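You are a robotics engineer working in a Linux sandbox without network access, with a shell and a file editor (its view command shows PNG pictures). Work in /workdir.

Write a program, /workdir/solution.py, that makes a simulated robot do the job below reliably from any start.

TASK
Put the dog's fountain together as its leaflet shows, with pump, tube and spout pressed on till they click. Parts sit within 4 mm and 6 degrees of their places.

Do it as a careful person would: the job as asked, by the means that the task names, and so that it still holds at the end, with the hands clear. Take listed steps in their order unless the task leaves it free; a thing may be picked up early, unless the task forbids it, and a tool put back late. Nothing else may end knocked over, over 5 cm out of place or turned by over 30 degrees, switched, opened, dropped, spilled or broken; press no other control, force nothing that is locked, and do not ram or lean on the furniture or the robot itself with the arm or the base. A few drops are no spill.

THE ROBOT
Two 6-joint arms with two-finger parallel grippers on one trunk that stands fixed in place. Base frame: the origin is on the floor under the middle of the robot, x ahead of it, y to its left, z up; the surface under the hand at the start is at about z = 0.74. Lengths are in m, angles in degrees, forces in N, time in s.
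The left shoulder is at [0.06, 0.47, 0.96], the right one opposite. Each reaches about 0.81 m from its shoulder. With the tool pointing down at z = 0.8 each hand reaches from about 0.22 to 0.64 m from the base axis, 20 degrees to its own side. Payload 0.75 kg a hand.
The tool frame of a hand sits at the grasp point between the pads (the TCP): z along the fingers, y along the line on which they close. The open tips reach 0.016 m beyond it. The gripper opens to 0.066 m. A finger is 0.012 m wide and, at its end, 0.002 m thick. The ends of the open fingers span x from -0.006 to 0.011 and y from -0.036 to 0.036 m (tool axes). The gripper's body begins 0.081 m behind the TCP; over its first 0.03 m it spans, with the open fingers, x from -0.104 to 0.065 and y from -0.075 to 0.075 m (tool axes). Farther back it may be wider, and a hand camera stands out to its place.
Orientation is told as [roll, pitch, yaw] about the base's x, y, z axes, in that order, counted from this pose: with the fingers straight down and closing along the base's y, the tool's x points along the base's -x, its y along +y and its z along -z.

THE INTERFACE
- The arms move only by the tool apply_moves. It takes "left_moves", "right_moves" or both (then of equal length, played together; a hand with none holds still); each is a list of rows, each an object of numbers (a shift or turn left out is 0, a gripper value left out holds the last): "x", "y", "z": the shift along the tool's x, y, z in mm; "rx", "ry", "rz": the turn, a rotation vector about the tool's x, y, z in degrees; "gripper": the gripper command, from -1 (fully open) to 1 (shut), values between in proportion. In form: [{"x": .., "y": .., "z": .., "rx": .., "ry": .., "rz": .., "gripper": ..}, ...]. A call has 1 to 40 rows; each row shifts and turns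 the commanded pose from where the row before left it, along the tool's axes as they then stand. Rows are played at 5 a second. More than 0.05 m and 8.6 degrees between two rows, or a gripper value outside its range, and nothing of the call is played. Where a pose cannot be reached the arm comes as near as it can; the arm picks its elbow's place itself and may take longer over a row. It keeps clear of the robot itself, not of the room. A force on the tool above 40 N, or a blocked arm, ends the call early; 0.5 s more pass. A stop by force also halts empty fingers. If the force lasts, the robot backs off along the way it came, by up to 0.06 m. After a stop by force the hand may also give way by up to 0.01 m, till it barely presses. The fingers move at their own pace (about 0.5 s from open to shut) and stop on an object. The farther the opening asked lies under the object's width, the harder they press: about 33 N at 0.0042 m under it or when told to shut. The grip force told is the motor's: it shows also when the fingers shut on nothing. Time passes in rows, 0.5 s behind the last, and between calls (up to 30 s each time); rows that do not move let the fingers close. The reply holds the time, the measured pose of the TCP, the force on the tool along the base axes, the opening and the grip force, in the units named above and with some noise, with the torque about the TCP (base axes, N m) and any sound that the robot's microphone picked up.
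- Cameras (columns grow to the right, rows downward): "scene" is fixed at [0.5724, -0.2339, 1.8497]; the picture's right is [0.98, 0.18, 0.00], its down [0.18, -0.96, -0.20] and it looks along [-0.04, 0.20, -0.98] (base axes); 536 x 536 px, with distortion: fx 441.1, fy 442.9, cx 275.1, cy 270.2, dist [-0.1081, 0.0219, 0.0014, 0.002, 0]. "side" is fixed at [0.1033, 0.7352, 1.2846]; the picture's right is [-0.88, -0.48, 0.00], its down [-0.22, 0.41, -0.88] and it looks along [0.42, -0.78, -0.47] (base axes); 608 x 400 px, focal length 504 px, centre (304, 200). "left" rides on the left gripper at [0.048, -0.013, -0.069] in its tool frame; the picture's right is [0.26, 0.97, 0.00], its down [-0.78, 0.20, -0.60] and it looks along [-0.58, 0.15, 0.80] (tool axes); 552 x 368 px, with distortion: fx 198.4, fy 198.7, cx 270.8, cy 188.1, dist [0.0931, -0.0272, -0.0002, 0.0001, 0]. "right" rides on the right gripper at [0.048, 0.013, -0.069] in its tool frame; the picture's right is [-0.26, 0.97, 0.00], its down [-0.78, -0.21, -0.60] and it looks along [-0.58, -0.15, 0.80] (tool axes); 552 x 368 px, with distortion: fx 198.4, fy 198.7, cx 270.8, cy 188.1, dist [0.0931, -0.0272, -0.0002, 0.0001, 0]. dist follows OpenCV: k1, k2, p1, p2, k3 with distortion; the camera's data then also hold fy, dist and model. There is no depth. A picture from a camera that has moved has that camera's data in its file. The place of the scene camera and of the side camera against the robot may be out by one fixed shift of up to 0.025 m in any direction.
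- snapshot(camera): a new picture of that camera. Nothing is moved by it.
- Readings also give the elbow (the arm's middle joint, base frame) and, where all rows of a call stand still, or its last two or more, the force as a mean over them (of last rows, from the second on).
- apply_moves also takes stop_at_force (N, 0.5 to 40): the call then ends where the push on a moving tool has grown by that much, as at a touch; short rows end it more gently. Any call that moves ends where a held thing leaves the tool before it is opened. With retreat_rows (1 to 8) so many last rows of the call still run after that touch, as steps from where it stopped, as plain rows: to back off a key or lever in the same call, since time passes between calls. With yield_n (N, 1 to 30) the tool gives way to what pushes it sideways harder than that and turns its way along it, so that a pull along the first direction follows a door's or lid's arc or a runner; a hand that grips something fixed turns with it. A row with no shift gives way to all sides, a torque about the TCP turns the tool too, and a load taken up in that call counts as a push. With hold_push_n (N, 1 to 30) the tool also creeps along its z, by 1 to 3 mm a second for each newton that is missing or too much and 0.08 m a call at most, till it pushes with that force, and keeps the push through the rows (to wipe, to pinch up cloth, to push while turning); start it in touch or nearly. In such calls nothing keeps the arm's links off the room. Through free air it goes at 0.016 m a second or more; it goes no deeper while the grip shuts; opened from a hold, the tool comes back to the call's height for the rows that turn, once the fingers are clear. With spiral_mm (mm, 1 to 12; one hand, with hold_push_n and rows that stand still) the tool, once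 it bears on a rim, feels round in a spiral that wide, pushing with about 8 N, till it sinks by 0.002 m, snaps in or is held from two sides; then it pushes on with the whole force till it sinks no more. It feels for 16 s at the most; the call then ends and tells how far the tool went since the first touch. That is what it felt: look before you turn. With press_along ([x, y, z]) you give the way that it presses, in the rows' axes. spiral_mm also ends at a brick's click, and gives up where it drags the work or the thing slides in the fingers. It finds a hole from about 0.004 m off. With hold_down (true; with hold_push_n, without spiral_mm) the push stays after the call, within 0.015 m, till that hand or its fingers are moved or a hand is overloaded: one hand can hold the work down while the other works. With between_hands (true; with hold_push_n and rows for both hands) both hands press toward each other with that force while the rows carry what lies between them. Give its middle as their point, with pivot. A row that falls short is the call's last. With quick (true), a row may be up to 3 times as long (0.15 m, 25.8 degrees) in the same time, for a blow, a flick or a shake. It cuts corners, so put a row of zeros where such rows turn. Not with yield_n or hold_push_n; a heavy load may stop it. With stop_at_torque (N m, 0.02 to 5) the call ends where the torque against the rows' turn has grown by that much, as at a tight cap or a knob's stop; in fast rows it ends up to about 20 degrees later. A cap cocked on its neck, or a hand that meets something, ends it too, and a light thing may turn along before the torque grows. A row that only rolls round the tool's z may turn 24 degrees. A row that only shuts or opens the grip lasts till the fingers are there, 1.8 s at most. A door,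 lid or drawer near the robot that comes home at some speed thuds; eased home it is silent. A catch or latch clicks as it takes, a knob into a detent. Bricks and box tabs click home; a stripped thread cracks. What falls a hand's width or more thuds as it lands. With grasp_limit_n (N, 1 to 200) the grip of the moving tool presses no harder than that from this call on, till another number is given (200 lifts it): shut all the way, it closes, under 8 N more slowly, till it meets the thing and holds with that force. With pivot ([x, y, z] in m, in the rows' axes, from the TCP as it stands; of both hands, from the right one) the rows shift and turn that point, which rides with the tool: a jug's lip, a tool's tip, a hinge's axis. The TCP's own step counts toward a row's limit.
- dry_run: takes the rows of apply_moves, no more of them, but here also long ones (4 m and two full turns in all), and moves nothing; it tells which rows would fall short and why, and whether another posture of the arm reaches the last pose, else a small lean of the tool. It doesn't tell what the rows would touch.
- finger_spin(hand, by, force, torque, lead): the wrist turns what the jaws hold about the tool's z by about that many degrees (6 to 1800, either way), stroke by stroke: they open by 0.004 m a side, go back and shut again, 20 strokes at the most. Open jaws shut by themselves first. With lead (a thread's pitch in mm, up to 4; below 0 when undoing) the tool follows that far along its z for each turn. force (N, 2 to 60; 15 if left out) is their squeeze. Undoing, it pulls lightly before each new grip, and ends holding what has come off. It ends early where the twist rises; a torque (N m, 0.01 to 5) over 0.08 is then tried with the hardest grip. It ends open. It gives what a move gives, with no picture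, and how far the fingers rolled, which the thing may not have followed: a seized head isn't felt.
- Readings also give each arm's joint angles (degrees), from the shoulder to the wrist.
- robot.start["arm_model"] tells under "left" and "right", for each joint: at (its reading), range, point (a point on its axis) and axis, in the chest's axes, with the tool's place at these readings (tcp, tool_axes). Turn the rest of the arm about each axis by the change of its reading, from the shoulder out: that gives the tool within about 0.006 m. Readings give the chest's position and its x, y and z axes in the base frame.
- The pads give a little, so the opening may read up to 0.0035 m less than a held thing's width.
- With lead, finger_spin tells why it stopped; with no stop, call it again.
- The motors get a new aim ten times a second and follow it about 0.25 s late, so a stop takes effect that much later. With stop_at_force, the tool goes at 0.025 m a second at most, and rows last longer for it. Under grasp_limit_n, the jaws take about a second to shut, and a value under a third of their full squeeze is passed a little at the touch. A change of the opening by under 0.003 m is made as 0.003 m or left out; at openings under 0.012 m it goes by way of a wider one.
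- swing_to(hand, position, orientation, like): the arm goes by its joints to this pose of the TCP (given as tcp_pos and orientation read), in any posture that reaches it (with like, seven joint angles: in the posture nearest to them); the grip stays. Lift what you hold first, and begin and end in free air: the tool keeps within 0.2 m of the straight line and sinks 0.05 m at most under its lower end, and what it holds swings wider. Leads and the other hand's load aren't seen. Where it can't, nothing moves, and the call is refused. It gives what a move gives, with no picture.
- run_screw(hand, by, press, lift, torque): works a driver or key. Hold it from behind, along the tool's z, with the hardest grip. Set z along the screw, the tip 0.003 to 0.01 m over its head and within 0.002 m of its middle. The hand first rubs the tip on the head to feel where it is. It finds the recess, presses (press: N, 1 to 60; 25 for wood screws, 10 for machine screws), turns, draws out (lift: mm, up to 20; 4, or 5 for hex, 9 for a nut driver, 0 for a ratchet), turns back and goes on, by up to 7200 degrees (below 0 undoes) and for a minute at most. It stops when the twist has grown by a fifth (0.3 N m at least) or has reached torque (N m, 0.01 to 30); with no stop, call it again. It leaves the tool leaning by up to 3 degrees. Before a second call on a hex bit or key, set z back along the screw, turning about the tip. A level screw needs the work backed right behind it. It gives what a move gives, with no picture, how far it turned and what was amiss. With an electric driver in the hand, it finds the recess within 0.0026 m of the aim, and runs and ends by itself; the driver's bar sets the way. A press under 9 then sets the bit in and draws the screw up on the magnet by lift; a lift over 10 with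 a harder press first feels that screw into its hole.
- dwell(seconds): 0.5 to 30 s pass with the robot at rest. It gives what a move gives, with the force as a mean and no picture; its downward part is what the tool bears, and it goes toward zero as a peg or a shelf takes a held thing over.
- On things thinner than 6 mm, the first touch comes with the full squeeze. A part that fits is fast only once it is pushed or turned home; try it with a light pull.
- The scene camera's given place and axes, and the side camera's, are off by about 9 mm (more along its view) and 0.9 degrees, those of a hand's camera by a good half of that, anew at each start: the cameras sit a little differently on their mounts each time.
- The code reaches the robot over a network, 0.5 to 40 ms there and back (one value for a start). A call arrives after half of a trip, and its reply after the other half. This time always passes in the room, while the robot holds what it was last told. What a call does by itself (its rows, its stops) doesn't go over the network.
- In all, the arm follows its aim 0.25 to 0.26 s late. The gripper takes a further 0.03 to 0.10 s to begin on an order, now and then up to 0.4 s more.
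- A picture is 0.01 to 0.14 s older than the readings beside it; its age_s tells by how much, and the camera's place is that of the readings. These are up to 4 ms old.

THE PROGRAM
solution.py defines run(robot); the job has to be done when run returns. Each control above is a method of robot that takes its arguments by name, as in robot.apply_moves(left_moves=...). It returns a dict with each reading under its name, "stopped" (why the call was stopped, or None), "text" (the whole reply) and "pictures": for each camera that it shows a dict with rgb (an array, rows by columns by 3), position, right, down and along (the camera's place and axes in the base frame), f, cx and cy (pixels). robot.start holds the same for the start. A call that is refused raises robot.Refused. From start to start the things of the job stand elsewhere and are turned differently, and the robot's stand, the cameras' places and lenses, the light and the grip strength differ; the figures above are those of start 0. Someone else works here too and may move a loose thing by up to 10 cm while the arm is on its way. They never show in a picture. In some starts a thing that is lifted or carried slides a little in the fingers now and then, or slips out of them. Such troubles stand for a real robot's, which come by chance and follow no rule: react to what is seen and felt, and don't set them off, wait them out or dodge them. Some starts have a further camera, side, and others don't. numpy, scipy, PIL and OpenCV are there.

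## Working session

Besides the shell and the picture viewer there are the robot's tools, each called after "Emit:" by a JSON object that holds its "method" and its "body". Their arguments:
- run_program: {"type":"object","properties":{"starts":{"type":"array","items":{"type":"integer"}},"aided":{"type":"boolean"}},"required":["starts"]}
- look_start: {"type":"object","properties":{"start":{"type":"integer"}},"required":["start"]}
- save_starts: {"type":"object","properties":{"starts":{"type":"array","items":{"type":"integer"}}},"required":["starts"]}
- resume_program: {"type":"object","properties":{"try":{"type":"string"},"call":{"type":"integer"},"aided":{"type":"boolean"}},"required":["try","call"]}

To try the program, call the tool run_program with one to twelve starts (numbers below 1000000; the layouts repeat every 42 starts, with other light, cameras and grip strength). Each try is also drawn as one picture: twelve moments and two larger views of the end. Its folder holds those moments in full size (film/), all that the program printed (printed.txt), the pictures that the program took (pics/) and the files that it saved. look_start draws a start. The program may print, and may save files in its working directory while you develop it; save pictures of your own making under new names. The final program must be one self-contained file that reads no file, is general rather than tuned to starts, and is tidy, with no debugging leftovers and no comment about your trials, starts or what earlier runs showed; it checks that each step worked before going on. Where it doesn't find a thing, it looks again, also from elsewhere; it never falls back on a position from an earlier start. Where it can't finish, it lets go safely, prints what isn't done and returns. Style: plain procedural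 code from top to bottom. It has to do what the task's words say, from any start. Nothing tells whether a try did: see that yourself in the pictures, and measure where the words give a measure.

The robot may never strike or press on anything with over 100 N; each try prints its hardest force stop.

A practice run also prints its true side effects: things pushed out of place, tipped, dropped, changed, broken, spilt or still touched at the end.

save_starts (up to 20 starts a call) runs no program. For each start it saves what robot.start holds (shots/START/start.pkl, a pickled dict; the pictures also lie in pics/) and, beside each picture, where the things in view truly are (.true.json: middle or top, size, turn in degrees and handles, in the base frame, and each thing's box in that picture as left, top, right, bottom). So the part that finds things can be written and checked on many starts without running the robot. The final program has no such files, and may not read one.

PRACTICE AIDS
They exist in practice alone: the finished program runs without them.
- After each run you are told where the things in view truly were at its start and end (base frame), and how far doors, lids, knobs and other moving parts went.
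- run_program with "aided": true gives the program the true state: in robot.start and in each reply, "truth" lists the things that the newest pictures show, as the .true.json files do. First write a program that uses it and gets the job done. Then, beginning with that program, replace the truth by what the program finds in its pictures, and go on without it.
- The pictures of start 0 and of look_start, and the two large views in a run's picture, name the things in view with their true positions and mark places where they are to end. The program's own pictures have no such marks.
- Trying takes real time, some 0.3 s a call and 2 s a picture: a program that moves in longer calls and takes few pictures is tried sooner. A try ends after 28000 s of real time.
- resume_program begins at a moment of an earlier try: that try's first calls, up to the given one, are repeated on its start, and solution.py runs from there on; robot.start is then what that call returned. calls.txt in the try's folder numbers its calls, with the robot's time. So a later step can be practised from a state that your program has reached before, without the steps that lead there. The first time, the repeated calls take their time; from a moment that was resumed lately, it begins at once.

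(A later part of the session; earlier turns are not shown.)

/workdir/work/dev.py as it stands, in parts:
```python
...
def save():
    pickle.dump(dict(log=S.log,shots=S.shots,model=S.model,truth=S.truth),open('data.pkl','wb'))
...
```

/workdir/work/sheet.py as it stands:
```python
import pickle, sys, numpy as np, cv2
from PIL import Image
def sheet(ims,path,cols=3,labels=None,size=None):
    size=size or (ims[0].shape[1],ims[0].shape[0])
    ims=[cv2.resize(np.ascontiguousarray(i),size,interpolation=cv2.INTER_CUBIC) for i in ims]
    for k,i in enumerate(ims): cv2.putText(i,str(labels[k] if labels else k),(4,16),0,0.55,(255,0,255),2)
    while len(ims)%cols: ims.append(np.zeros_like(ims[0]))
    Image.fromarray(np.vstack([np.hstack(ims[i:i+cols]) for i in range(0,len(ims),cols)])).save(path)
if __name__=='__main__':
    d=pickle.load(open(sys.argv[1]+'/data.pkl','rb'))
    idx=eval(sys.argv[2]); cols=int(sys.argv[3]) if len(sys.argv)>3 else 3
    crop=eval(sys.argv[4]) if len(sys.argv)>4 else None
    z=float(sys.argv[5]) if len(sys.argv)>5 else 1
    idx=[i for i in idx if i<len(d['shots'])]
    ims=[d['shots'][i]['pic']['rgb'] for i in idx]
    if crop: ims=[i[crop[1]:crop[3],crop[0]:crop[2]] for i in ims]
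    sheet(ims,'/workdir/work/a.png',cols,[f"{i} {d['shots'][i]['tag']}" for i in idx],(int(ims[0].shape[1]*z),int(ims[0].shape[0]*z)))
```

```bash
cd /workdir; sed -n 1760,2170p solution.py
```

```text
        refuted = name in world.parts and name != fountain_top()
        if refuted:
            refute(name)
        if not (refuted and count < 2 and find(overview, name) or sweep(name, overview)):
            break
    return False


def is_buried(name):
    """Whether a small part is taken to be under a large one that has fallen on it, and which is fitted first."""
    earlier = [other for other in ("tray", "plate") if other in world.parts and other not in world.done
               and name in ORDER[ORDER.index(other) + 1:]]
    return name in world.parts and any(beyond_footprint(other, place_of(other), place_of(name)[:3, 3]) < 0.01 for other in earlier)


def survey():
    """Make sure of where the loose parts are: found from above and seen from near by."""
    view = overlook()
    missing = next((name for name in loose_parts() if not (is_buried(name) or locate(name, view))), None)
    world.refuted.clear()
    if missing:
        raise Trouble(f"the {missing} is not in sight")
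    world.overview = view


def get_bearings():
    """Learn each arm's errors by looking at a large part from several sides."""
    overlook()
    for hand in HANDS:
        large = [name for name in ("tray", "plate", "basin") if name in world.parts]
        if not large:
            raise Trouble("the fountain's parts are not in sight")
        name = min(large, key=lambda name: distance_from(hand, place_of(name)[:3, 3]))
        for spin, lean in ((0, 15), (70, 0), (-45, 30)):
            look_at(hand, name, spin, lean, fingers=True)
        take_turn(hand)
        travel(hand, viewpoint(hand, apply(place_of("board"), [-0.06, 0, 0]), 0, 15, 0.24))
        look(hand)
    survey()
    new_stay("peg", place_of("tube"), doubt(1, 1, 1, 1))


# ---------------------------------------------------------------- handling

# Where to try for an opening that was missed. Pictures leave most doubt along the tool's x.
GROPING = np.array([(0, 0, 0), (-2, 0, 0), (2, 0, 0), (0.5, 1.5, 0), (-0.5, -1.5, 0),
                    (-4, 0, 0), (4, 0, 0), (-2, 1.7, 0), (2, -1.7, 0)]) * MM


def fumble(name, tool, reason, imagined=False):
    """Give up a grasp with the tool at this pose, and shun it from now on. If nothing was there,
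    or after a second failure at one place, the part is searched for afresh."""
    world.shunned.append(tool)
    place = middle_of(kind_of(name), place_of(name))
    world.parts[name].seen = False
    if imagined:
        refute(name)
    elif name != "basin" and any(other == name and np.linalg.norm(place - earlier) < 0.05 for other, earlier in world.fumbles):
        lose(name)
    world.fumbles.append((name, place))
    raise Trouble(reason)


def approach(hand, name, grasp):
    """Bring the open jaws down round a thing, looking on the way."""
    take_turn(hand)
    set_jaws(hand, opening_for(name))
    planned = place_of(name) @ grasp
    above = corners_of(name)[:, 2].max() - apply(planned, PINCH)[2] + 0.014
    travel(hand, raised(planned, above + 0.025))
    for height in (above + 0.025, above):
        # From here, a part that has fallen over may well be hidden.
        there = look(hand, name) or is_askew(place_of(name))
        goal = place_of(name) @ grasp
        distance, angle = gap_between(goal, planned)
        if not (there and distance < 0.02 and angle < 15 * DEG and reachable(hand, goal, 0.012)):
            fumble(name, planned, f"the {name} is not where it was")
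        if height > above:
            glide(hand, raised(goal, above), 0.01)
        if not (free := settle(hand, raised(goal, above), PINCH, 1.5 * MM, 4 * MM)):
            break
    if not free or sink(hand, goal, PINCH, 2 * MM) > 5 * MM:
        fumble(name, goal, f"the fingers do not get down round the {name}")
    settle(hand, goal, PINCH, 0.9 * MM, 1.2 * MM)


def is_held(hand, name):
    """The opening tells; as the jaws stop short on the foam, there the squeeze or the picture has to."""
    if name == "ring":
        return world.arms[hand].squeeze > 0.4 or world.parts[name].seen
    return abs(world.arms[hand].width + 1.2 * MM - FITTINGS[kind_of(name)].width) < 3 * MM


def pick_up(hand, name, grasp):
    fitting = FITTINGS[kind_of(name)]
    approach(hand, name, grasp)
    if name == "ring":
        # The foam is only nipped; the jaws take a while to come to rest on it.
        set_jaws(hand, 0.05, grasp_limit_n=1.5)
        take_readings(world.robot.dwell(seconds=2.5))
    else:
        set_jaws(hand, 0, grasp_limit_n=200)
    if not is_held(hand, name):
        empty = world.arms[hand].width < 1.5 * MM
        set_jaws(hand, opening_for(name))
        fumble(name, tool_pose(hand), f"the fingers did not get hold of the {name}", empty and is_askew(place_of(name)))
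    held = inverse(tool_pose(hand)) @ place_of(name)
    held = shifted(held, [0, -apply(held, [0, 0, fitting.grip])[1], 0])
    world.source = place_of(name)
    new_stay(name, held, CREEP, hand)
    glide(hand, raised(tool_pose(hand), 0.02), 0.005)
    rise(hand)
    check_hold(hand, name, np.r_[np.array([0.6, 0.4, 2.5]) * MM, np.array([1.5, 3, 3]) * DEG])


def check_hold(hand, name, deviation=CREEP):
    """Look at the part in a hand, and make sure that it is still there."""
    loosen(world.parts[name], deviation)
    look(hand, name)
    if not is_held(hand, name):
        raise Trouble(f"the {name} has slipped in the fingers")


def look_at_fountain(hand):
    """Take the fountain's place afresh, as this hand sees it from where it is."""
    loosen(world.parts["basin"], doubt(1.5, 1, 1, 0.7))
    if name := held_by(hand):
        loosen(world.parts[name], CREEP)
    look(hand, *filter(None, [name]), fountain_top())
    if not world.parts["basin"].seen:
        raise Trouble("the basin is not where it was")


def let_go(hand, name):
    """Open the jaws and draw the hand straight up."""
    pose = place_of(name)
    set_jaws(hand, opening_for(name))
    glide(hand, raised(tool_pose(hand), SHAPES[kind_of(name)].height * (name != "basin") / 2 + 0.04), 0.01)
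    return pose


def set_down(hand, name, spots=()):
    """Put the part in a hand down on the board: at one of these poses, or else wherever that can be done."""
    plans = (plan_release(hand, name, choice) for choice in chain([spots], askew_places(name), [[world.source]]))
    if not (plan := next(filter(None, plans), None)):
        raise Trouble(f"there is no room to set the {name} down")
    travel(hand, raised(plan.target @ inverse(world.parts[name].pose), 0.03))
    loosen(world.parts[name], CREEP)
    look(hand, name)
    goal, foot = plan.target @ inverse(world.parts[name].pose), world.parts[name].pose[:3, 3]
    glide(hand, raised(goal, 0.018), 0.01)
    sink(hand, goal, foot, -4 * MM)
    relax(hand)
    loosen(new_stay(name, let_go(hand, name), SHIFTS[0]), SHIFTS[0])
    look(hand, name)


def shift_basin(plan):
    """Pinch the basin's wall, lift that side a little and slide it over the board."""
    hand = plan.hand
    approach(hand, "basin", plan.grasp)
    set_jaws(hand, 0, grasp_limit_n=200)
    if not 1.5 * MM < world.arms[hand].width < 9 * MM:
        raise Trouble("the fingers did not get hold of the basin")
    goal = plan.target @ inverse(place_of("basin")) @ tool_pose(hand)
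    glide(hand, raised(tool_pose(hand), 0.012), 0.004)
    glide(hand, raised(goal, 0.012), 0.01)
    lead = np.zeros(3)
    for _ in range(2):
        lead += (goal[:3, 3] - tool_pose(hand)[:3, 3]) * [0.9, 0.9, 0]
        follow(hand, [shifted(raised(goal, 0.012), lead)])
    glide(hand, raised(tool_pose(hand), goal[2, 3] - tool_pose(hand)[2, 3]), 0.004)
    new_stay("basin", resting("basin", tool_pose(hand) @ inverse(goal) @ plan.target)[0], doubt(8, 0.3, 0.2, 5))
    let_go(hand, "basin")
    look(hand, "basin")


def aim(name, seat):
    """The tool's pose that brings the held part to its seat, in line with what it goes onto."""
    mate = FITTINGS[kind_of(name)].mate
    pose = place_of("basin") @ seat
    if mate != "basin":
        top = [seat[0, 3], 0, SHAPES[mate].height]
        off = apply(place_of(mate), top) - apply(place_of("basin") @ FITTINGS[mate].seats[0], top)
        pose = shifted(pose, off * [1, 1, 0])
    return pose @ inverse(world.parts[name].pose)


def feed_in(hand, name, seat, offset):
    """Line the held part up above each opening and lower it. Returns how high above its seat it came to rest."""
    fitting, large = FITTINGS[kind_of(name)], not SHAPES[kind_of(name)].round
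    for number, entry in enumerate(fitting.entries):
        if number == 0:
            glide(hand, raised(aim(name, seat), entry + 9 * MM), 0.01)
            check_hold(hand, name)
            goal, foot = shifted(aim(name, seat), offset), world.parts[name].pose[:3, 3]
        elif (height := sink(hand, goal, foot, entry + 7 * MM)) > entry + 10 * MM:
            return height
        settle(hand, raised(goal, entry + 5 * MM), foot, 1.5 * MM if number else 0.5 * MM, 2 * MM, (0.4 if large else 3) * DEG)
    if name == "ring":
        return twist_on(hand, goal, foot, entry)
    height = sink(hand, goal, foot, -4 * MM)
    return rock_in(hand, goal, foot, height) if large and height > 1.5 * MM else height


def twisted(goal, foot, degrees):
    """The tool's pose that turns the held part about its upright axis."""
    return pose_of(apply(goal, foot), about_z(degrees * DEG) @ goal[:3, :3]) @ pose_of(-foot)


def rock_in(hand, goal, foot, height):
    """A large part that rests high has a corner on the basin's rim: turn it to and fro till it drops, and lower it."""
    for twist in (1.5, 3, 0, -1.5, -3, 0):
        nudge(hand, raised(twisted(goal, foot, twist), height - 4 * MM), foot, free=False)
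        if height_over(hand, goal, foot) < height - 2 * MM:
            break
    return sink(hand, twisted(goal, foot, twist), foot, -4 * MM)


def twist_on(hand, goal, foot, entry):
    """The nipped ring is too narrow for the pump: let it round out at the mouth, and twist it down in loose jaws."""
    sink(hand, goal, foot, entry - 1.5 * MM)
    settle(hand, raised(goal, entry - MM), foot, MM, 2.5 * MM, 5 * DEG)
    set_jaws(hand, 0.0545, grasp_limit_n=200)
    take_readings(world.robot.dwell(seconds=1))
    for height, twist in ((19, 8), (14, -8), (9, 8), (6, 0)):
        nudge(hand, raised(twisted(goal, foot, twist), height * MM), foot, free=False)
    return 0


def press_home(hand, name, seat, clicks):
    """Push harder and harder till the click. The wrist leans against any drift to the side."""
    q, start, foot = world.arms[hand].q.copy(), tool_pose(hand), world.parts[name].pose[:3, 3]
    middle = apply(between(start, aim(name, seat), 0.5), PINCH)
    for force in range(9, 40, 3):
        now = apply(tool_pose(hand), PINCH)
        drift = now - middle
        astray = np.hypot(*drift[:2]) > 4.5 * MM or drift[2] < -8 * MM or gap_between(start, tool_pose(hand))[1] > 7 * DEG
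        if world.clicks > clicks or astray:
            break
        q[[3, 4]] -= 0.5 * np.linalg.solve(jacobian(hand, q, now)[:2, [3, 4]], drift[:2])
        bear_down(hand, q, foot, force)
    return world.clicks > clicks


def insert(hand, name, seat):
    """Put the part in a hand into its seat."""
    fitting, clicks = FITTINGS[kind_of(name)], world.clicks
    travel(hand, raised(aim(name, seat), max(fitting.entries[0] + 0.025, 0.06)))
    if SHAPES[kind_of(name)].round:
        look_at_fountain(hand)
    if not any(feed_in(hand, name, seat, about_z(yaw_of(tool_pose(hand))) @ offset) < fitting.home for offset in GROPING):
        raise Trouble(f"the {name} does not go in")
    clicked = fitting.clicks and press_home(hand, name, seat, clicks)
    if name != "ring":
        relax(hand)
    if fitting.clicks and not clicked:
        raise Trouble(f"the {name} does not click")
    let_go(hand, name)
    confirm(hand, name, seat)


def off_seat(name, pose, seat):
    """How far a part is off its seat, both given in the basin's frame, as a share of what is allowed.
    A large part that is even a little aslant has caught on an edge."""
    off = apply(pose, [0, 0, 0.01]) - apply(seat, [0, 0, 0.01])
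    slant = (6 if SHAPES[kind_of(name)].round else 1.4) * DEG
    return max(np.hypot(off[0], off[1]) / (3.4 * MM), abs(off[2]) / (3.4 * MM), tilt_of(pose) / slant)


def confirm(hand, name, seat):
    """Count a part as fitted if it has clicked or is seen to sit in its seat; else it is loose again."""
    seat = pose_of(seat[:3, 3])
    if FITTINGS[kind_of(name)].clicks:
        new_stay(name, seat, doubt(0.3, 0.5, 0.5, 0.1), "basin")
    else:
        loosen(world.parts["basin"], doubt(2, 1, 1, 1))
        if name == "ring":
            free_ring(hand)
        new_stay(name, seat, doubt(2, 3, 3, 2), "basin")
        if not (look(hand, name) or look_at(hand, name)):
            lose(name)
            raise Trouble(f"the {name} is not in its seat")
        stay = world.parts[name]
        if off_seat(name, stay.pose, seat) > 1:
            new_stay(name, place_of(name), doubt(2, 2, 3, 2)).seen = True
            raise Trouble(f"the {name} does not sit right")
        stay.guess, stay.weight = seat, np.diag(doubt(1.2, 1, 0.5, 1) ** -2)
        solve()
    world.done.append(name)


def free_ring(hand):
    """As long as the ring is seen to be wedged on the pump, stroke it level with the shut fingers."""
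    for _ in range(4):
        if not look_for_wedge(hand):
            return
        if not (poses := plan_stroke(hand)):
            break
        set_jaws(hand, 0, grasp_limit_n=200)
        travel(hand, raised(poses[0], 0.025))
        settle(hand, raised(poses[0], 0.012), FINGERTIPS, 1.2 * MM, 3 * MM, 5 * DEG)
        for pose in poses:
            nudge(hand, pose, FINGERTIPS, free=False)
        glide(hand, raised(tool_pose(hand), 0.055), 0.01)
        set_jaws(hand, OPEN)
    raise Trouble("the ring is wedged on the pump")


# ---------------------------------------------------------------- the job

def fetch(name):
    """Take a part in the hand that can fit it, or else do what makes that possible."""
    fitting, place = FITTINGS[kind_of(name)], place_of(name)
    if name in ("pump", "ring", "tube", "tray") and not any(map(over_basin, loose_parts()[1:])):
        coming = ORDER[ORDER.index(name):3 if name != "tray" else None]
        if plan := plan_shift(coming, 1.5 if name in ("pump", "tray") else 5):
            return shift_basin(plan)
    plan = plan_fitting(name, place)
    moved, relay = name, None
    if tilt_of(place) > (35 if plan and name != "tube" else 10) * DEG:
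        relay = plan_righting(name, 0) or plan_righting(name, 4 * MM) or plan_righting(name, 8 * MM)
    elif plan is None or plan.cost > 6 + fitting.relay:
        relay = plan_relay(name, plan.cost if plan else np.inf)
        if not (plan or relay):
            moved, relay = plan_clearing()
    if relay:
        pick_up(relay.hand, moved, relay.grasp)
        return set_down(relay.hand, moved, [relay.target])
    if plan is None:
        raise Trouble(f"there is no way to bring the {name} to its seat")
    if not SHAPES[kind_of(name)].round and not over_basin(name):
        # The part will hide the basin, so look at that first from where the hand will then be.
        take_turn(plan.hand)
        tools = np.array([plan.target @ pose_of(0, about_z(yaw)) @ plan.grasp for yaw in (0, np.pi)])
        travel(plan.hand, raised(tools[np.argmin(effort(plan.hand, tools))], fitting.entries[0] + 0.02))
        look_at_fountain(plan.hand)
    pick_up(plan.hand, name, plan.grasp)


def over_basin(name):
    return beyond_footprint("basin", place_of("basin"), place_of(name)[:3, 3]) < 0


def advance(name):
    """One move on the way to having this part in its place."""
    if "peg" not in world.parts:
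        get_bearings()
    survey()
    pose = inverse(place_of("basin")) @ place_of(name)
    for seat in free_seats(name):
        seated = off_seat(name, pose, seat) < 0.85 and not FITTINGS[kind_of(name)].clicks
        if seated or name == "ring" and np.hypot(*middle_of(name, pose)[:2]) < 0.025:
            look_at(hand := nearest_hand(place_of(name)[:3, 3]), name, distance=0.16)
            return confirm(hand, name, seat)
    fetch(name)
    if (hand := world.parts[name].base) in HANDS:
        if plan := plan_release(hand, name, [place_of("basin") @ seat for seat in free_seats(name)]):
            return insert(hand, name, inverse(place_of("basin")) @ plan.target)
        world.shunned.append(world.source @ inverse(world.parts[name].pose))
        raise Trouble(f"the {name} cannot be fitted as it is held")


def regroup():
    """After a mishap: put down what a hand still holds, and lift both hands clear."""
    for hand, arm in world.arms.items():
        if (name := held_by(hand)) and (arm.width < 1.5 * MM or (name == "ring" or arm.adrift) and not is_held(hand, name)):
            lose(name)
        if name := held_by(hand):
            look(hand, name)
            set_down(hand, name)
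        elif arm.width < 0.01:
            set_jaws(hand, opening_for("basin"))
        rise(hand)
        set_jaws(hand, OPEN)


def attempt(step, *arguments):
    try:
        step(*arguments)
    except (Trouble, world.robot.Refused, np.linalg.LinAlgError) as trouble:
        print(f"Trouble: {trouble}.")
        return False
    return True


def build():
    for name in ORDER[len(world.done):]:
        for _ in range(10):
            if name not in world.done and not attempt(advance, name) and not any(attempt(regroup) for _ in range(3)):
                break
        if name not in world.done:
            break
    for hand in HANDS:
        attempt(set_jaws, hand, OPEN)
        attempt(park, hand)
    left = [name for name in ORDER if name not in world.done]
    print(f"Not fitted: {', '.join(left)}." if left else "The fountain is put together.")


def run(robot):
    world.robot = robot
    start_knowledge(robot.start)
    build()
```

```bash
cd /workdir; ls runs/068_start284 | head -30; cat work/mont.py | head -40; python3 - <<'E'
from PIL import Image, ImageDraw
import os
ns=[523,532,537,541,551,563,568,577,580,585,589,598]
ims=[]
for n in ns:
    p=f'runs/068_start284/pics/{n}_right.png'
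    if os.path.exists(p):
        im=Image.open(p).convert('RGB'); ImageDraw.Draw(im).text((5,5),str(n),fill=(255,0,0)); ims.append(im)
W,H=ims[0].size
m=Image.new('RGB',(W*3,H*4))
for i,im in enumerate(ims): m.paste(im,((i%3)*W,(i//3)*H))
m.save('work/m284a.png')
E
```

```text
calls.txt
film
film.png
pics
printed.txt
solution.py
import pickle, json, numpy as np, cv2, sys
from PIL import Image
def load(i): return pickle.load(open(f'/workdir/shots/{i}/start.pkl','rb'))
def truth(i,c='scene'): return json.load(open(f'/workdir/shots/{i}/pics/000_{c}.true.json'))['things']
if __name__=='__main__':
    for k in range(0,30,6):
        ims=[load(i)['pictures']['scene']['rgb'] for i in range(k,k+6)]
        print([im.shape for im in ims])
        ims=[cv2.resize(im,(536,536)) for im in ims]
        Image.fromarray(np.vstack([np.hstack(ims[:3]),np.hstack(ims[3:])])).save(f'/workdir/work/m{k}.png')
    for i in range(30):
        s=load(i)
        print(i,list(s['pictures']), s['left_tcp_pos'], s['right_tcp_pos'], s['chest position'], s['pictures']['scene']['position'], s['pictures']['scene']['f'])
        for t in truth(i): print('   ',t['name'],t['centre'],t['size'],t['yaw'],t['tilt'],t['foot_top_z'])
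```

View /workdir/work/m284a.png

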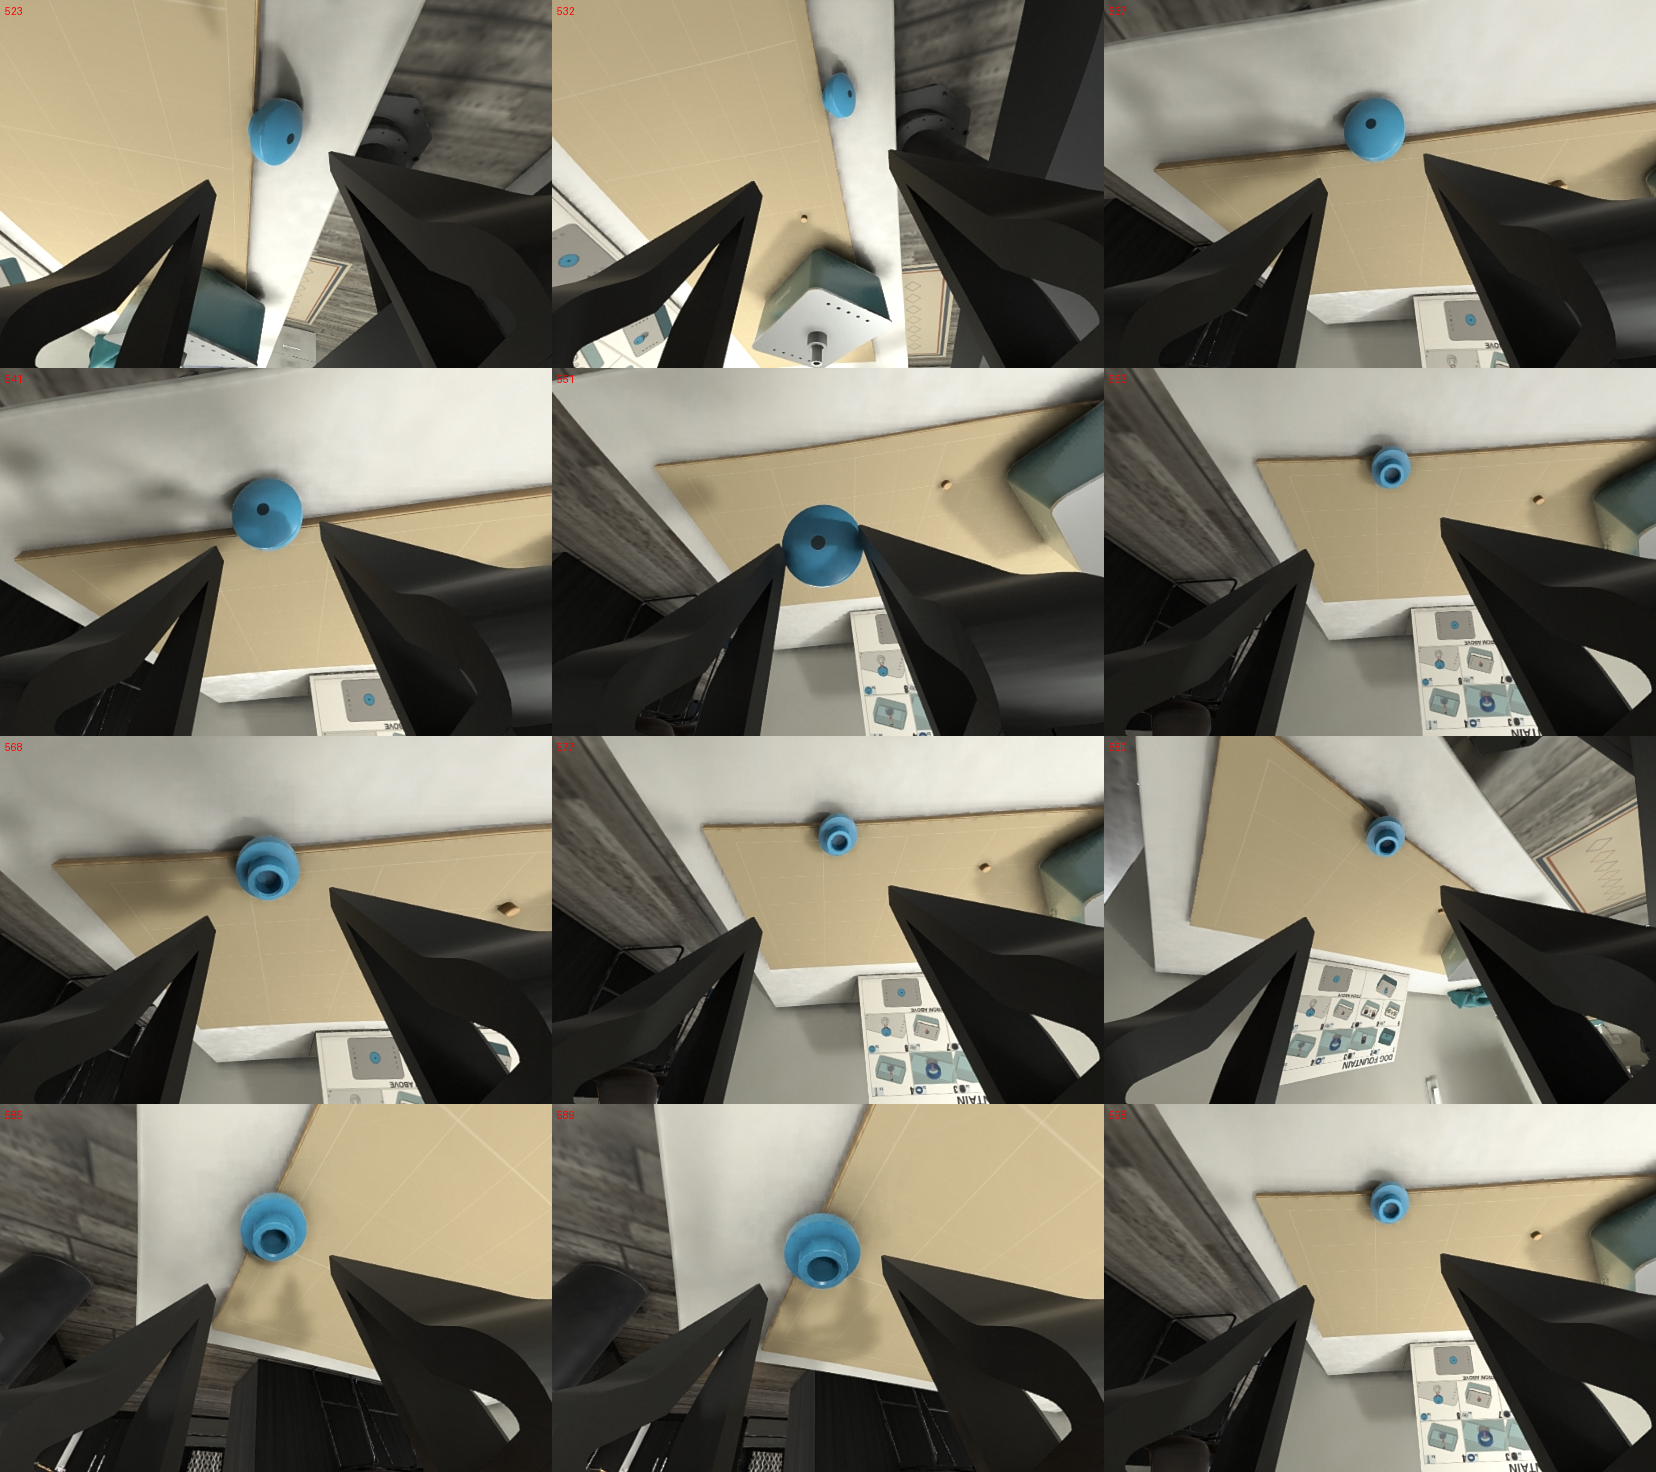

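```bash
cd /workdir; ls runs/068_start284/pics | grep -v json | awk -F_ '$1>598' | tr '\n' ' '; python3 - <<'E'
from PIL import Image, ImageDraw
import os,glob
ps=sorted(p for p in glob.glob('runs/068_start284/pics/*_right.png') if int(os.path.basename(p).split('_')[0])>598)
ims=[]
for p in ps:
    im=Image.open(p).convert('RGB').resize((368,245)); ImageDraw.Draw(im).text((5,5),os.path.basename(p),fill=(255,0,0)); ims.append(im)
W,H=ims[0].size
n=len(ims); print(n)
m=Image.new('RGB',(W*5,H*((n+4)//5)))
for i,im in enumerate(ims): m.paste(im,((i%5)*W,(i//5)*H))
m.save('work/m284b.png')
E
cat work/lib.py; cat work/stub.py; cat work/dbg.py; cat work/hook_drop.py; cat work/brief.py
```

```text
1000_right.png 1004_left.png 1007_left.png 1011_left.png 1014_left.png 1018_right.png 1021_right.png 1024_right.png 1028_right.png 1031_right.png 1034_right.png 601_right.png 606_right.png 610_right.png 616_scene.png 619_right.png 624_right.png 627_right.png 633_scene.png 636_right.png 639_right.png 644_right.png 648_right.png 654_scene.png 657_right.png 660_right.png 665_right.png 669_right.png 679_right.png 682_right.png 685_right.png 700_right.png 714_right.png 734_right.png 748_right.png 759_right.png 770_right.png 782_right.png 794_right.png 807_right.png 812_right.png 821_right.png 826_scene.png 831_right.png 834_right.png 840_scene.png 843_right.png 846_right.png 849_right.png 852_right.png 856_right.png 859_right.png 862_right.png 866_right.png 869_right.png 872_right.png 877_left.png 880_left.png 883_left.png 886_left.png 891_right.png 894_right.png 897_right.png 900_right.png 904_right.png 907_right.png 910_right.png 914_right.png 917_right.png 920_right.png 923_right.png 927_right.png 930_right.png 933_right.png 937_left.png 941_left.png 944_left.png 947_left.png 951_right.png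 955_right.png 958_right.png 961_right.png 964_right.png 967_right.png 971_right.png 975_right.png 978_right.png 981_right.png 984_right.png 987_right.png 991_right.png 994_right.png 997_right.png 76
# dev: load production sources into this namespace
import sys, pickle, glob, time, os
sys.path.insert(0,'/workdir/work')
for _f in sorted(glob.glob('/workdir/work/src/p*.py')): exec(compile(open(_f).read(),_f,'exec'))
np.set_printoptions(precision=1,suppress=True,linewidth=200)
from sheet import sheet
W=world
TRUE={'basin':'basin','pump':'pump','ring':'ring','tube':'tube','tray':'tray','filter':'carbon','plate':'plate','cap':'cap','board':'board'}
def true_pose(t):
    k=[k for k,v in TRUE.items() if v in t['name']]
    if not k: return None,None
    k=k[0]; p=np.array(t['centre'],float); p[2]=t['foot_top_z'][0] if k!='board' else .75
    if t['tilt'] and k!='board': p[2]=t['centre'][2]-SHAPES[k].height/2
    yaw=t['yaw']*DEG if SHAPES[k].core.any() else 0
    if k=='board': yaw=wrap(yaw+np.pi/2,np.pi)
    return k,pose_of(p,about_z(yaw))
def draw(view,items,z=2,gamma=.7):
    im=cv2.resize((255*(view.rgb/255.).clip(0,1)**gamma).astype(np.uint8),None,fx=z,fy=z,interpolation=cv2.INTER_CUBIC)
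    for edges,pose,col in items:
        if not len(edges): continue
        px,n,_=trace(view,edges,pose); off,clear=nearest_edges(view,px,n,edges[:,3],2); cov=view.covered[pixel_indices(view,px)]
        for (u,v),o,c,h in zip((px+.5)*z-.5,off,clear,cov):
            if not h: cv2.circle(im,(int(u*16),int(v*16)),int(7+4*z),col or ((0,255,0) if c>.5 and abs(o)<.8 else (255,0,0)),-1,cv2.LINE_AA,4)
    return im
def around(view,im,name,pose,z,size=235):
    f=SHAPES[kind_of(name)]; V=apply(pose,[0,0,f.height/2]); u,v=project(view,V)*z; r=int(z*view.focal[0]*(max(f.half.max(),f.height/2)*1.25+.008)/np.linalg.norm(V))
    return cv2.resize(cv2.getRectSubPix(im,(2*r,2*r),(float(u),float(v))),(size,size),interpolation=cv2.INTER_AREA)
import sys; sys.path.insert(0,'/workdir/work')
from dbg import run
# dev wrapper: logs and records everything; never part of the final program
import lib
from lib import *
import functools, traceback
G=lib.__dict__
LOG=open('log.txt','w'); S=SimpleNamespace(n=0,shots=[],truth=None,depth=0,t=0,cur=None)
def out(*a): print(f'{S.n:4d}','  '*S.depth+' '.join(str(x) for x in a),file=LOG,flush=True)
class Proxy:
    def __init__(s,r): s.r=r; s.start=r.start; s.Refused=r.Refused
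    def __getattr__(s,k):
        f=getattr(s.r,k)
        def g(**kw):
            o=f(**kw); S.n+=1; S.t=o.get('time_s',S.t)
            if o.get('stopped'):
                S.truth=o.get('truth'); out('!!',o['stopped'][:70],'w',o.get('left_gripper_width'),o.get('right_gripper_width'),f't={S.t}',*[tr(n) for n,s in W.parts.items() if s.base in HANDS])
            for l in o['text'].splitlines():
                if l.startswith('heard'): out('**',l)
                if 'out of reach' in l: out('>> SHORT',l[50:])
            S.truth=o.get('truth')
            for h in HANDS:
                if h+'_wrist_force' in o: W.arms[h].force=np.array(o.get(h+'_mean force',o[h+'_wrist_force']))
            if k=='snapshot':
                S.truth=o.get('truth'); c=kw['camera']
                S.cur=dict(n=S.n,cam=c,pic=o['pictures'][c],truth=S.truth,fits=[]); S.shots.append(S.cur)
            return o
        return g
def wrapf(name,pre=None,post=None,nest=True):
    f=G[name]
    def g(*a,**k):
        if pre: out(name,pre(*a,**k))
        S.depth+=nest
        try: r=f(*a,**k)
        finally: S.depth-=nest
        if post: 
            t=post(r,*a,**k)
            if t is not None: out(name,t)
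        return r
    G[name]=g
def lean_of(g): return np.arctan2(-g[2,0],-g[2,2])/DEG
def mm(v): return np.round(np.array(v)*1000,1)
def tr(name):
    if not S.truth: return ''
    B=[t for t in S.truth if 'basin' in t['name']]; r=''
    for t in S.truth:
        if true_pose(t)[0]==kind_of(name):
            if B and name!='basin' and np.hypot(*(np.array(t['centre'])-B[0]['centre'])[:2])<.09:
                d=about_z(-B[0]['yaw']*DEG)[:2,:2]@(np.array(t['centre'])-B[0]['centre'])[:2]
                r+=f" T{mm(d)} z{(t['foot_top_z'][0]-.75)*1000:.0f} t{t['tilt']:.0f}"+(f" y{wrap(t['yaw']-B[0]['yaw'],180):.0f}" if name in('tray','plate') else '')
            elif name in W.parts and np.hypot(*(np.array(t['centre'])-place_of(name)[:3,3])[:2])<.05: r+=f" T{mm(t['centre'])} t{t['tilt']:.0f}"
    return r
def p_sight(r,view,name,*a):
    if r: S.cur['fits'].append((name,r.pose,r.share,r.matched,r.surprise,shown_edges(view,name,r.pose)))
def p_look(r,hand,*wanted,**k):
    S.cur.update(q={h:W.arms[h].q.copy() for h in HANDS},w={h:W.arms[h].width for h in HANDS},tag=' '.join(wanted),mount=mount(hand),places={n:place_of(n) for n in W.parts},eye=tool_pose(hand)@mount(hand))
    t=f'#{len(S.shots)-1} {hand[0]} {"ok" if r else "MISSING"} '
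    for name,pose,sh,m,su,_ in S.cur['fits']:
        if name in wanted or su>25:
            t+=f' {name[:4]}:{sh:.2f}/{m:.0f}/{su:.0f}'
            if name in wanted and name in W.parts: t+=str(mm((S.cur['eye']@pose)[:3,3]-place_of(name)[:3,3]))
        else: t+=' '+name[:2]
    for n in wanted:
        if n in W.parts and W.parts[n].base=='basin': t+=f' | off{mm(W.parts[n].pose[:3,3])} t{tilt_of(W.parts[n].pose)/DEG:.1f}'
        if n in W.parts and W.parts[n].base in HANDS: t+=f' | in{mm(apply(inverse(W.parts[n].pose),PINCH))} t{tilt_of(place_of(n))/DEG:.1f}'
        t+=tr(n)
    return t
def miss(hand,goal,point): return mm(apply(tool_pose(hand),point)-apply(goal,point))
wrapf('sight',post=p_sight,nest=False)
_sm=G['sight_moved']
def sm(v,n):
    k=len(S.cur['fits']); s0=resting_stay(n); r=_sm(v,n); F=S.cur['fits'][k:]
    if r and resting_stay(n) is not s0 and F and F[0][4]<25: out('switch',n,f'{F[0][2]:.2f}->{r.share:.2f}')
    S.cur['fits'][k:]=[f for f in F if r and f[1] is r.pose] or F[:1]
    return r
G['sight_moved']=sm
pass; wrapf('look',post=p_look,nest=False)
wrapf('find',post=lambda r,v,n,h=(): f'{n} {v.camera} '+(f'{r.share:.2f} {mm(place_of(n)[:3,3])} t{tilt_of(place_of(n))/DEG:.0f}'+tr(n) if r else 'NONE') if W.done or len(S.shots)>1 or not r else None)
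wrapf('advance',pre=lambda n:f'{n} t={S.t:.0f} cpu={time.process_time():.0f}')
wrapf('pick_up',pre=lambda h,n,g:f'{h} {n} lean {lean_of(g):.0f} at {mm(place_of(n)[:3,3])}',post=lambda r,h,n,g:f'w={W.arms[h].width*1000:.1f}')
wrapf('set_down',pre=lambda h,n,s=():f'{h} {n} {s and mm(s[0][:3,3])}')
wrapf('shift_basin',pre=lambda p:f'{p.hand} {mm(place_of("basin")[:2,3])} -> {mm(p.target[:2,3])} r{gap_between(p.target,place_of("basin"))[1]/DEG:.0f}',post=lambda r,p:f'missed by {np.array(gap_between(p.target,place_of("basin")))/[MM,DEG]}')
wrapf('insert',pre=lambda h,n,s:f'{h} {n} d={distance_from(h,place_of("basin")[:3,3]):.3f}')
wrapf('settle',post=lambda r,h,g,p,*a:None if r and len(a)<3 and np.abs(miss(h,g,p)).max()<2 else f'{r} {miss(h,g,p)} yaw {yaw_of(tool_pose(h)@inverse(g))/DEG:.1f} ang {gap_between(g,tool_pose(h))[1]/DEG:.1f}'+(tr(held_by(h)) if held_by(h) else ''))
wrapf('rock_in',pre=lambda h,g,f,z:f'{z*1000:.1f}'+tr(held_by(h)))
wrapf('sweep',pre=lambda n,v:n); wrapf('regroup',pre=lambda:[round(W.arms[h].width*1000,1) for h in HANDS])
wrapf('look_for_wedge',post=lambda r,h:f'>> wedge {tilt_of(place_of("ring"))/DEG:.0f}'+tr('ring') if r else 'no'+tr('ring'))
wrapf('sink',post=lambda r,h,g,p,f:None if f>0 and r<f+.002 else f'{miss(h,g,p)} F{W.arms[h].force}')
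wrapf('press_home',post=lambda r,h,n,s,c:f'{r} {miss(h,aim(n,s),W.parts[n].pose[:3,3])} F{W.arms[h].force} cmd {S.force}')
_bd=G['bear_down']; S.force=0
def bd(h,g,p,f): S.force=f; return _bd(h,g,p,f)
G['bear_down']=bd
_sj=G['set_jaws']
def sj(h,w,**k):
    _sj(h,w,**k)
    if held_by(h)=='ring' and w>0: out('jaws',round(W.arms[h].width*1000,1),tr('ring'))
G['set_jaws']=sj
S.plays=[]; S.wanted=None
_play=G['play']
def play_(h,commands,rest=0):
    a=W.arms[h]; f=sys._getframe(1); rec=dict(n=S.n,h=h,q0=a.q.copy(),c0=a.command.copy(),cs=np.array(commands),by=f.f_code.co_name,up=f.f_back.f_code.co_name,load=held_by(h),t0=S.t,trim=a.trim.copy(),fw=a.forward.copy())
    if rec['by']=='nudge': rec.update(wanted=f.f_locals['wanted'].copy(),lift=f.f_locals['lift'],free=f.f_locals['free'],miss=f.f_locals['miss'].copy())
    try: return _play(h,commands,rest)
    finally: rec.update(q1=a.q.copy(),F=np.array(getattr(a,'force',0)),t1=S.t); S.plays.append(rec)
G['play']=play_
def checkpoint():
    pickle.dump({k:v for k,v in vars(W).items() if k not in('robot','view','spins')},open(f'ck_{S.n}.pkl','wb'))
_adv=G['advance']
def adv(n): checkpoint(); return _adv(n)
G['advance']=adv
_tk=G['take_readings']
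def _print(*a): out('>>',*a); print(*a)
G['print']=_print
def run(robot):
    t0=time.time()
    try:
        if os.path.exists('/workdir/work/hook.py'): exec(open('/workdir/work/hook.py').read(),globals())
        if robot.start.get('time_s',1)>0:
            f=open('/workdir/work/resume.txt').read().strip(); vars(W).update(pickle.load(open('/workdir/runs/'+f,'rb'))); S.n=int(f.split('_')[-1][:-4]); W.robot=Proxy(robot); W.spins=cycle((0,110,-110,55,-55)); G['build']()
        else: G['run'](Proxy(robot))
    except StopAsyncIteration: out('>> practice ends early')
    except Exception: out(traceback.format_exc()); raise
    finally:
        out(f'end t={S.t:.0f} real={time.time()-t0:.0f} cpu={time.process_time():.0f}'); pickle.dump(S.shots,open('data.pkl','wb')); pickle.dump(S.plays,open('plays.pkl','wb'))
# practice only: lets go of chosen parts on the way to the basin
_k=int(os.getcwd().split('start')[-1]); _rng=np.random.default_rng(_k+int(os.getcwd().split('/')[-1][:3])*1000)
_drops=set(eval(open('/workdir/work/drops.txt').read())(_k))
_ins=G['insert']
def ins(h,n,seat):
    if n in _drops:
        _drops.discard(n); u=_rng.uniform(-.1,1.15)
        goal=raised(aim(n,seat),max(FITTINGS[kind_of(n)].entries[0]+.025,.06)); now=tool_pose(h)
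        if u>1: G['travel'](h,goal)
        elif u>0:
            mid=between(now,goal,u); G['travel'](h,within_reach(h,raised(mid,now[2,3]-mid[2,3])))
        if _rng.random()<.5 and n!='ring':
            G['glide'](h,tool_pose(h)@pose_of(0,about_y(-_rng.uniform(4,12)*DEG)))
        G['set_jaws'](h,OPEN); take_readings(W.robot.dwell(seconds=1.5)); G['set_jaws'](h,0,grasp_limit_n=200)
        out('>> DROP',n,f'u={u:.2f}',mm(place_of(n)[:3,3]),[(mm(t['centre']).tolist(),t['tilt']) for t in S.truth if true_pose(t)[0]==kind_of(n)])
        raise Trouble('dropped')
    return _ins(h,n,seat)
G['insert']=ins
_last=max(_drops,key=ORDER.index); _conf=G['confirm']; _tr=[0]
def conf(h,n,s):
    _conf(h,n,s)
    if n==_last: raise StopAsyncIteration
G['confirm']=conf
_sw=G['sweep']
def sw(n,v):
    r=_sw(n,v); _tr[0]+=not r
    if _tr[0]>1: raise StopAsyncIteration
    return r
G['sweep']=sw
# brief.py RUN [lines] : one-line-per-event digest of the logs
import sys,glob,re
for f in sorted(glob.glob(f'/workdir/runs/{sys.argv[1]}*/log.txt'),key=lambda s:int(s.split('start')[1].split('/')[0])):
    L=open(f).read().splitlines(); ev=[]; cur=''
    for l in L:
        if re.search(r'>>|MISSING|settle False|\*\* heard: (?!snap)|Error|Traceback',l) or '!!' in l and 'row 1 ' not in l: ev.append(re.sub(r'\s+',' ',l)[:170])
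    seq=' '.join((re.search(r'(shift_basin|set_down|insert) (l|r)\w+ (\w+)?',l) or [0,'','',''])[1][:2]+':'+(re.search(r'(shift_basin|set_down|insert) (l|r)\w+ (\w+)?',l)[3] or '')[:3] for l in L if re.search(r'(shift_basin|set_down|insert) (l|r)',l))
    print('==',f.split('/')[3],L[-1].strip(),'|',seq.replace('in:',''))
    for e in ev[:int(sys.argv[2]) if len(sys.argv)>2 else 8]: print('   ',e)
```

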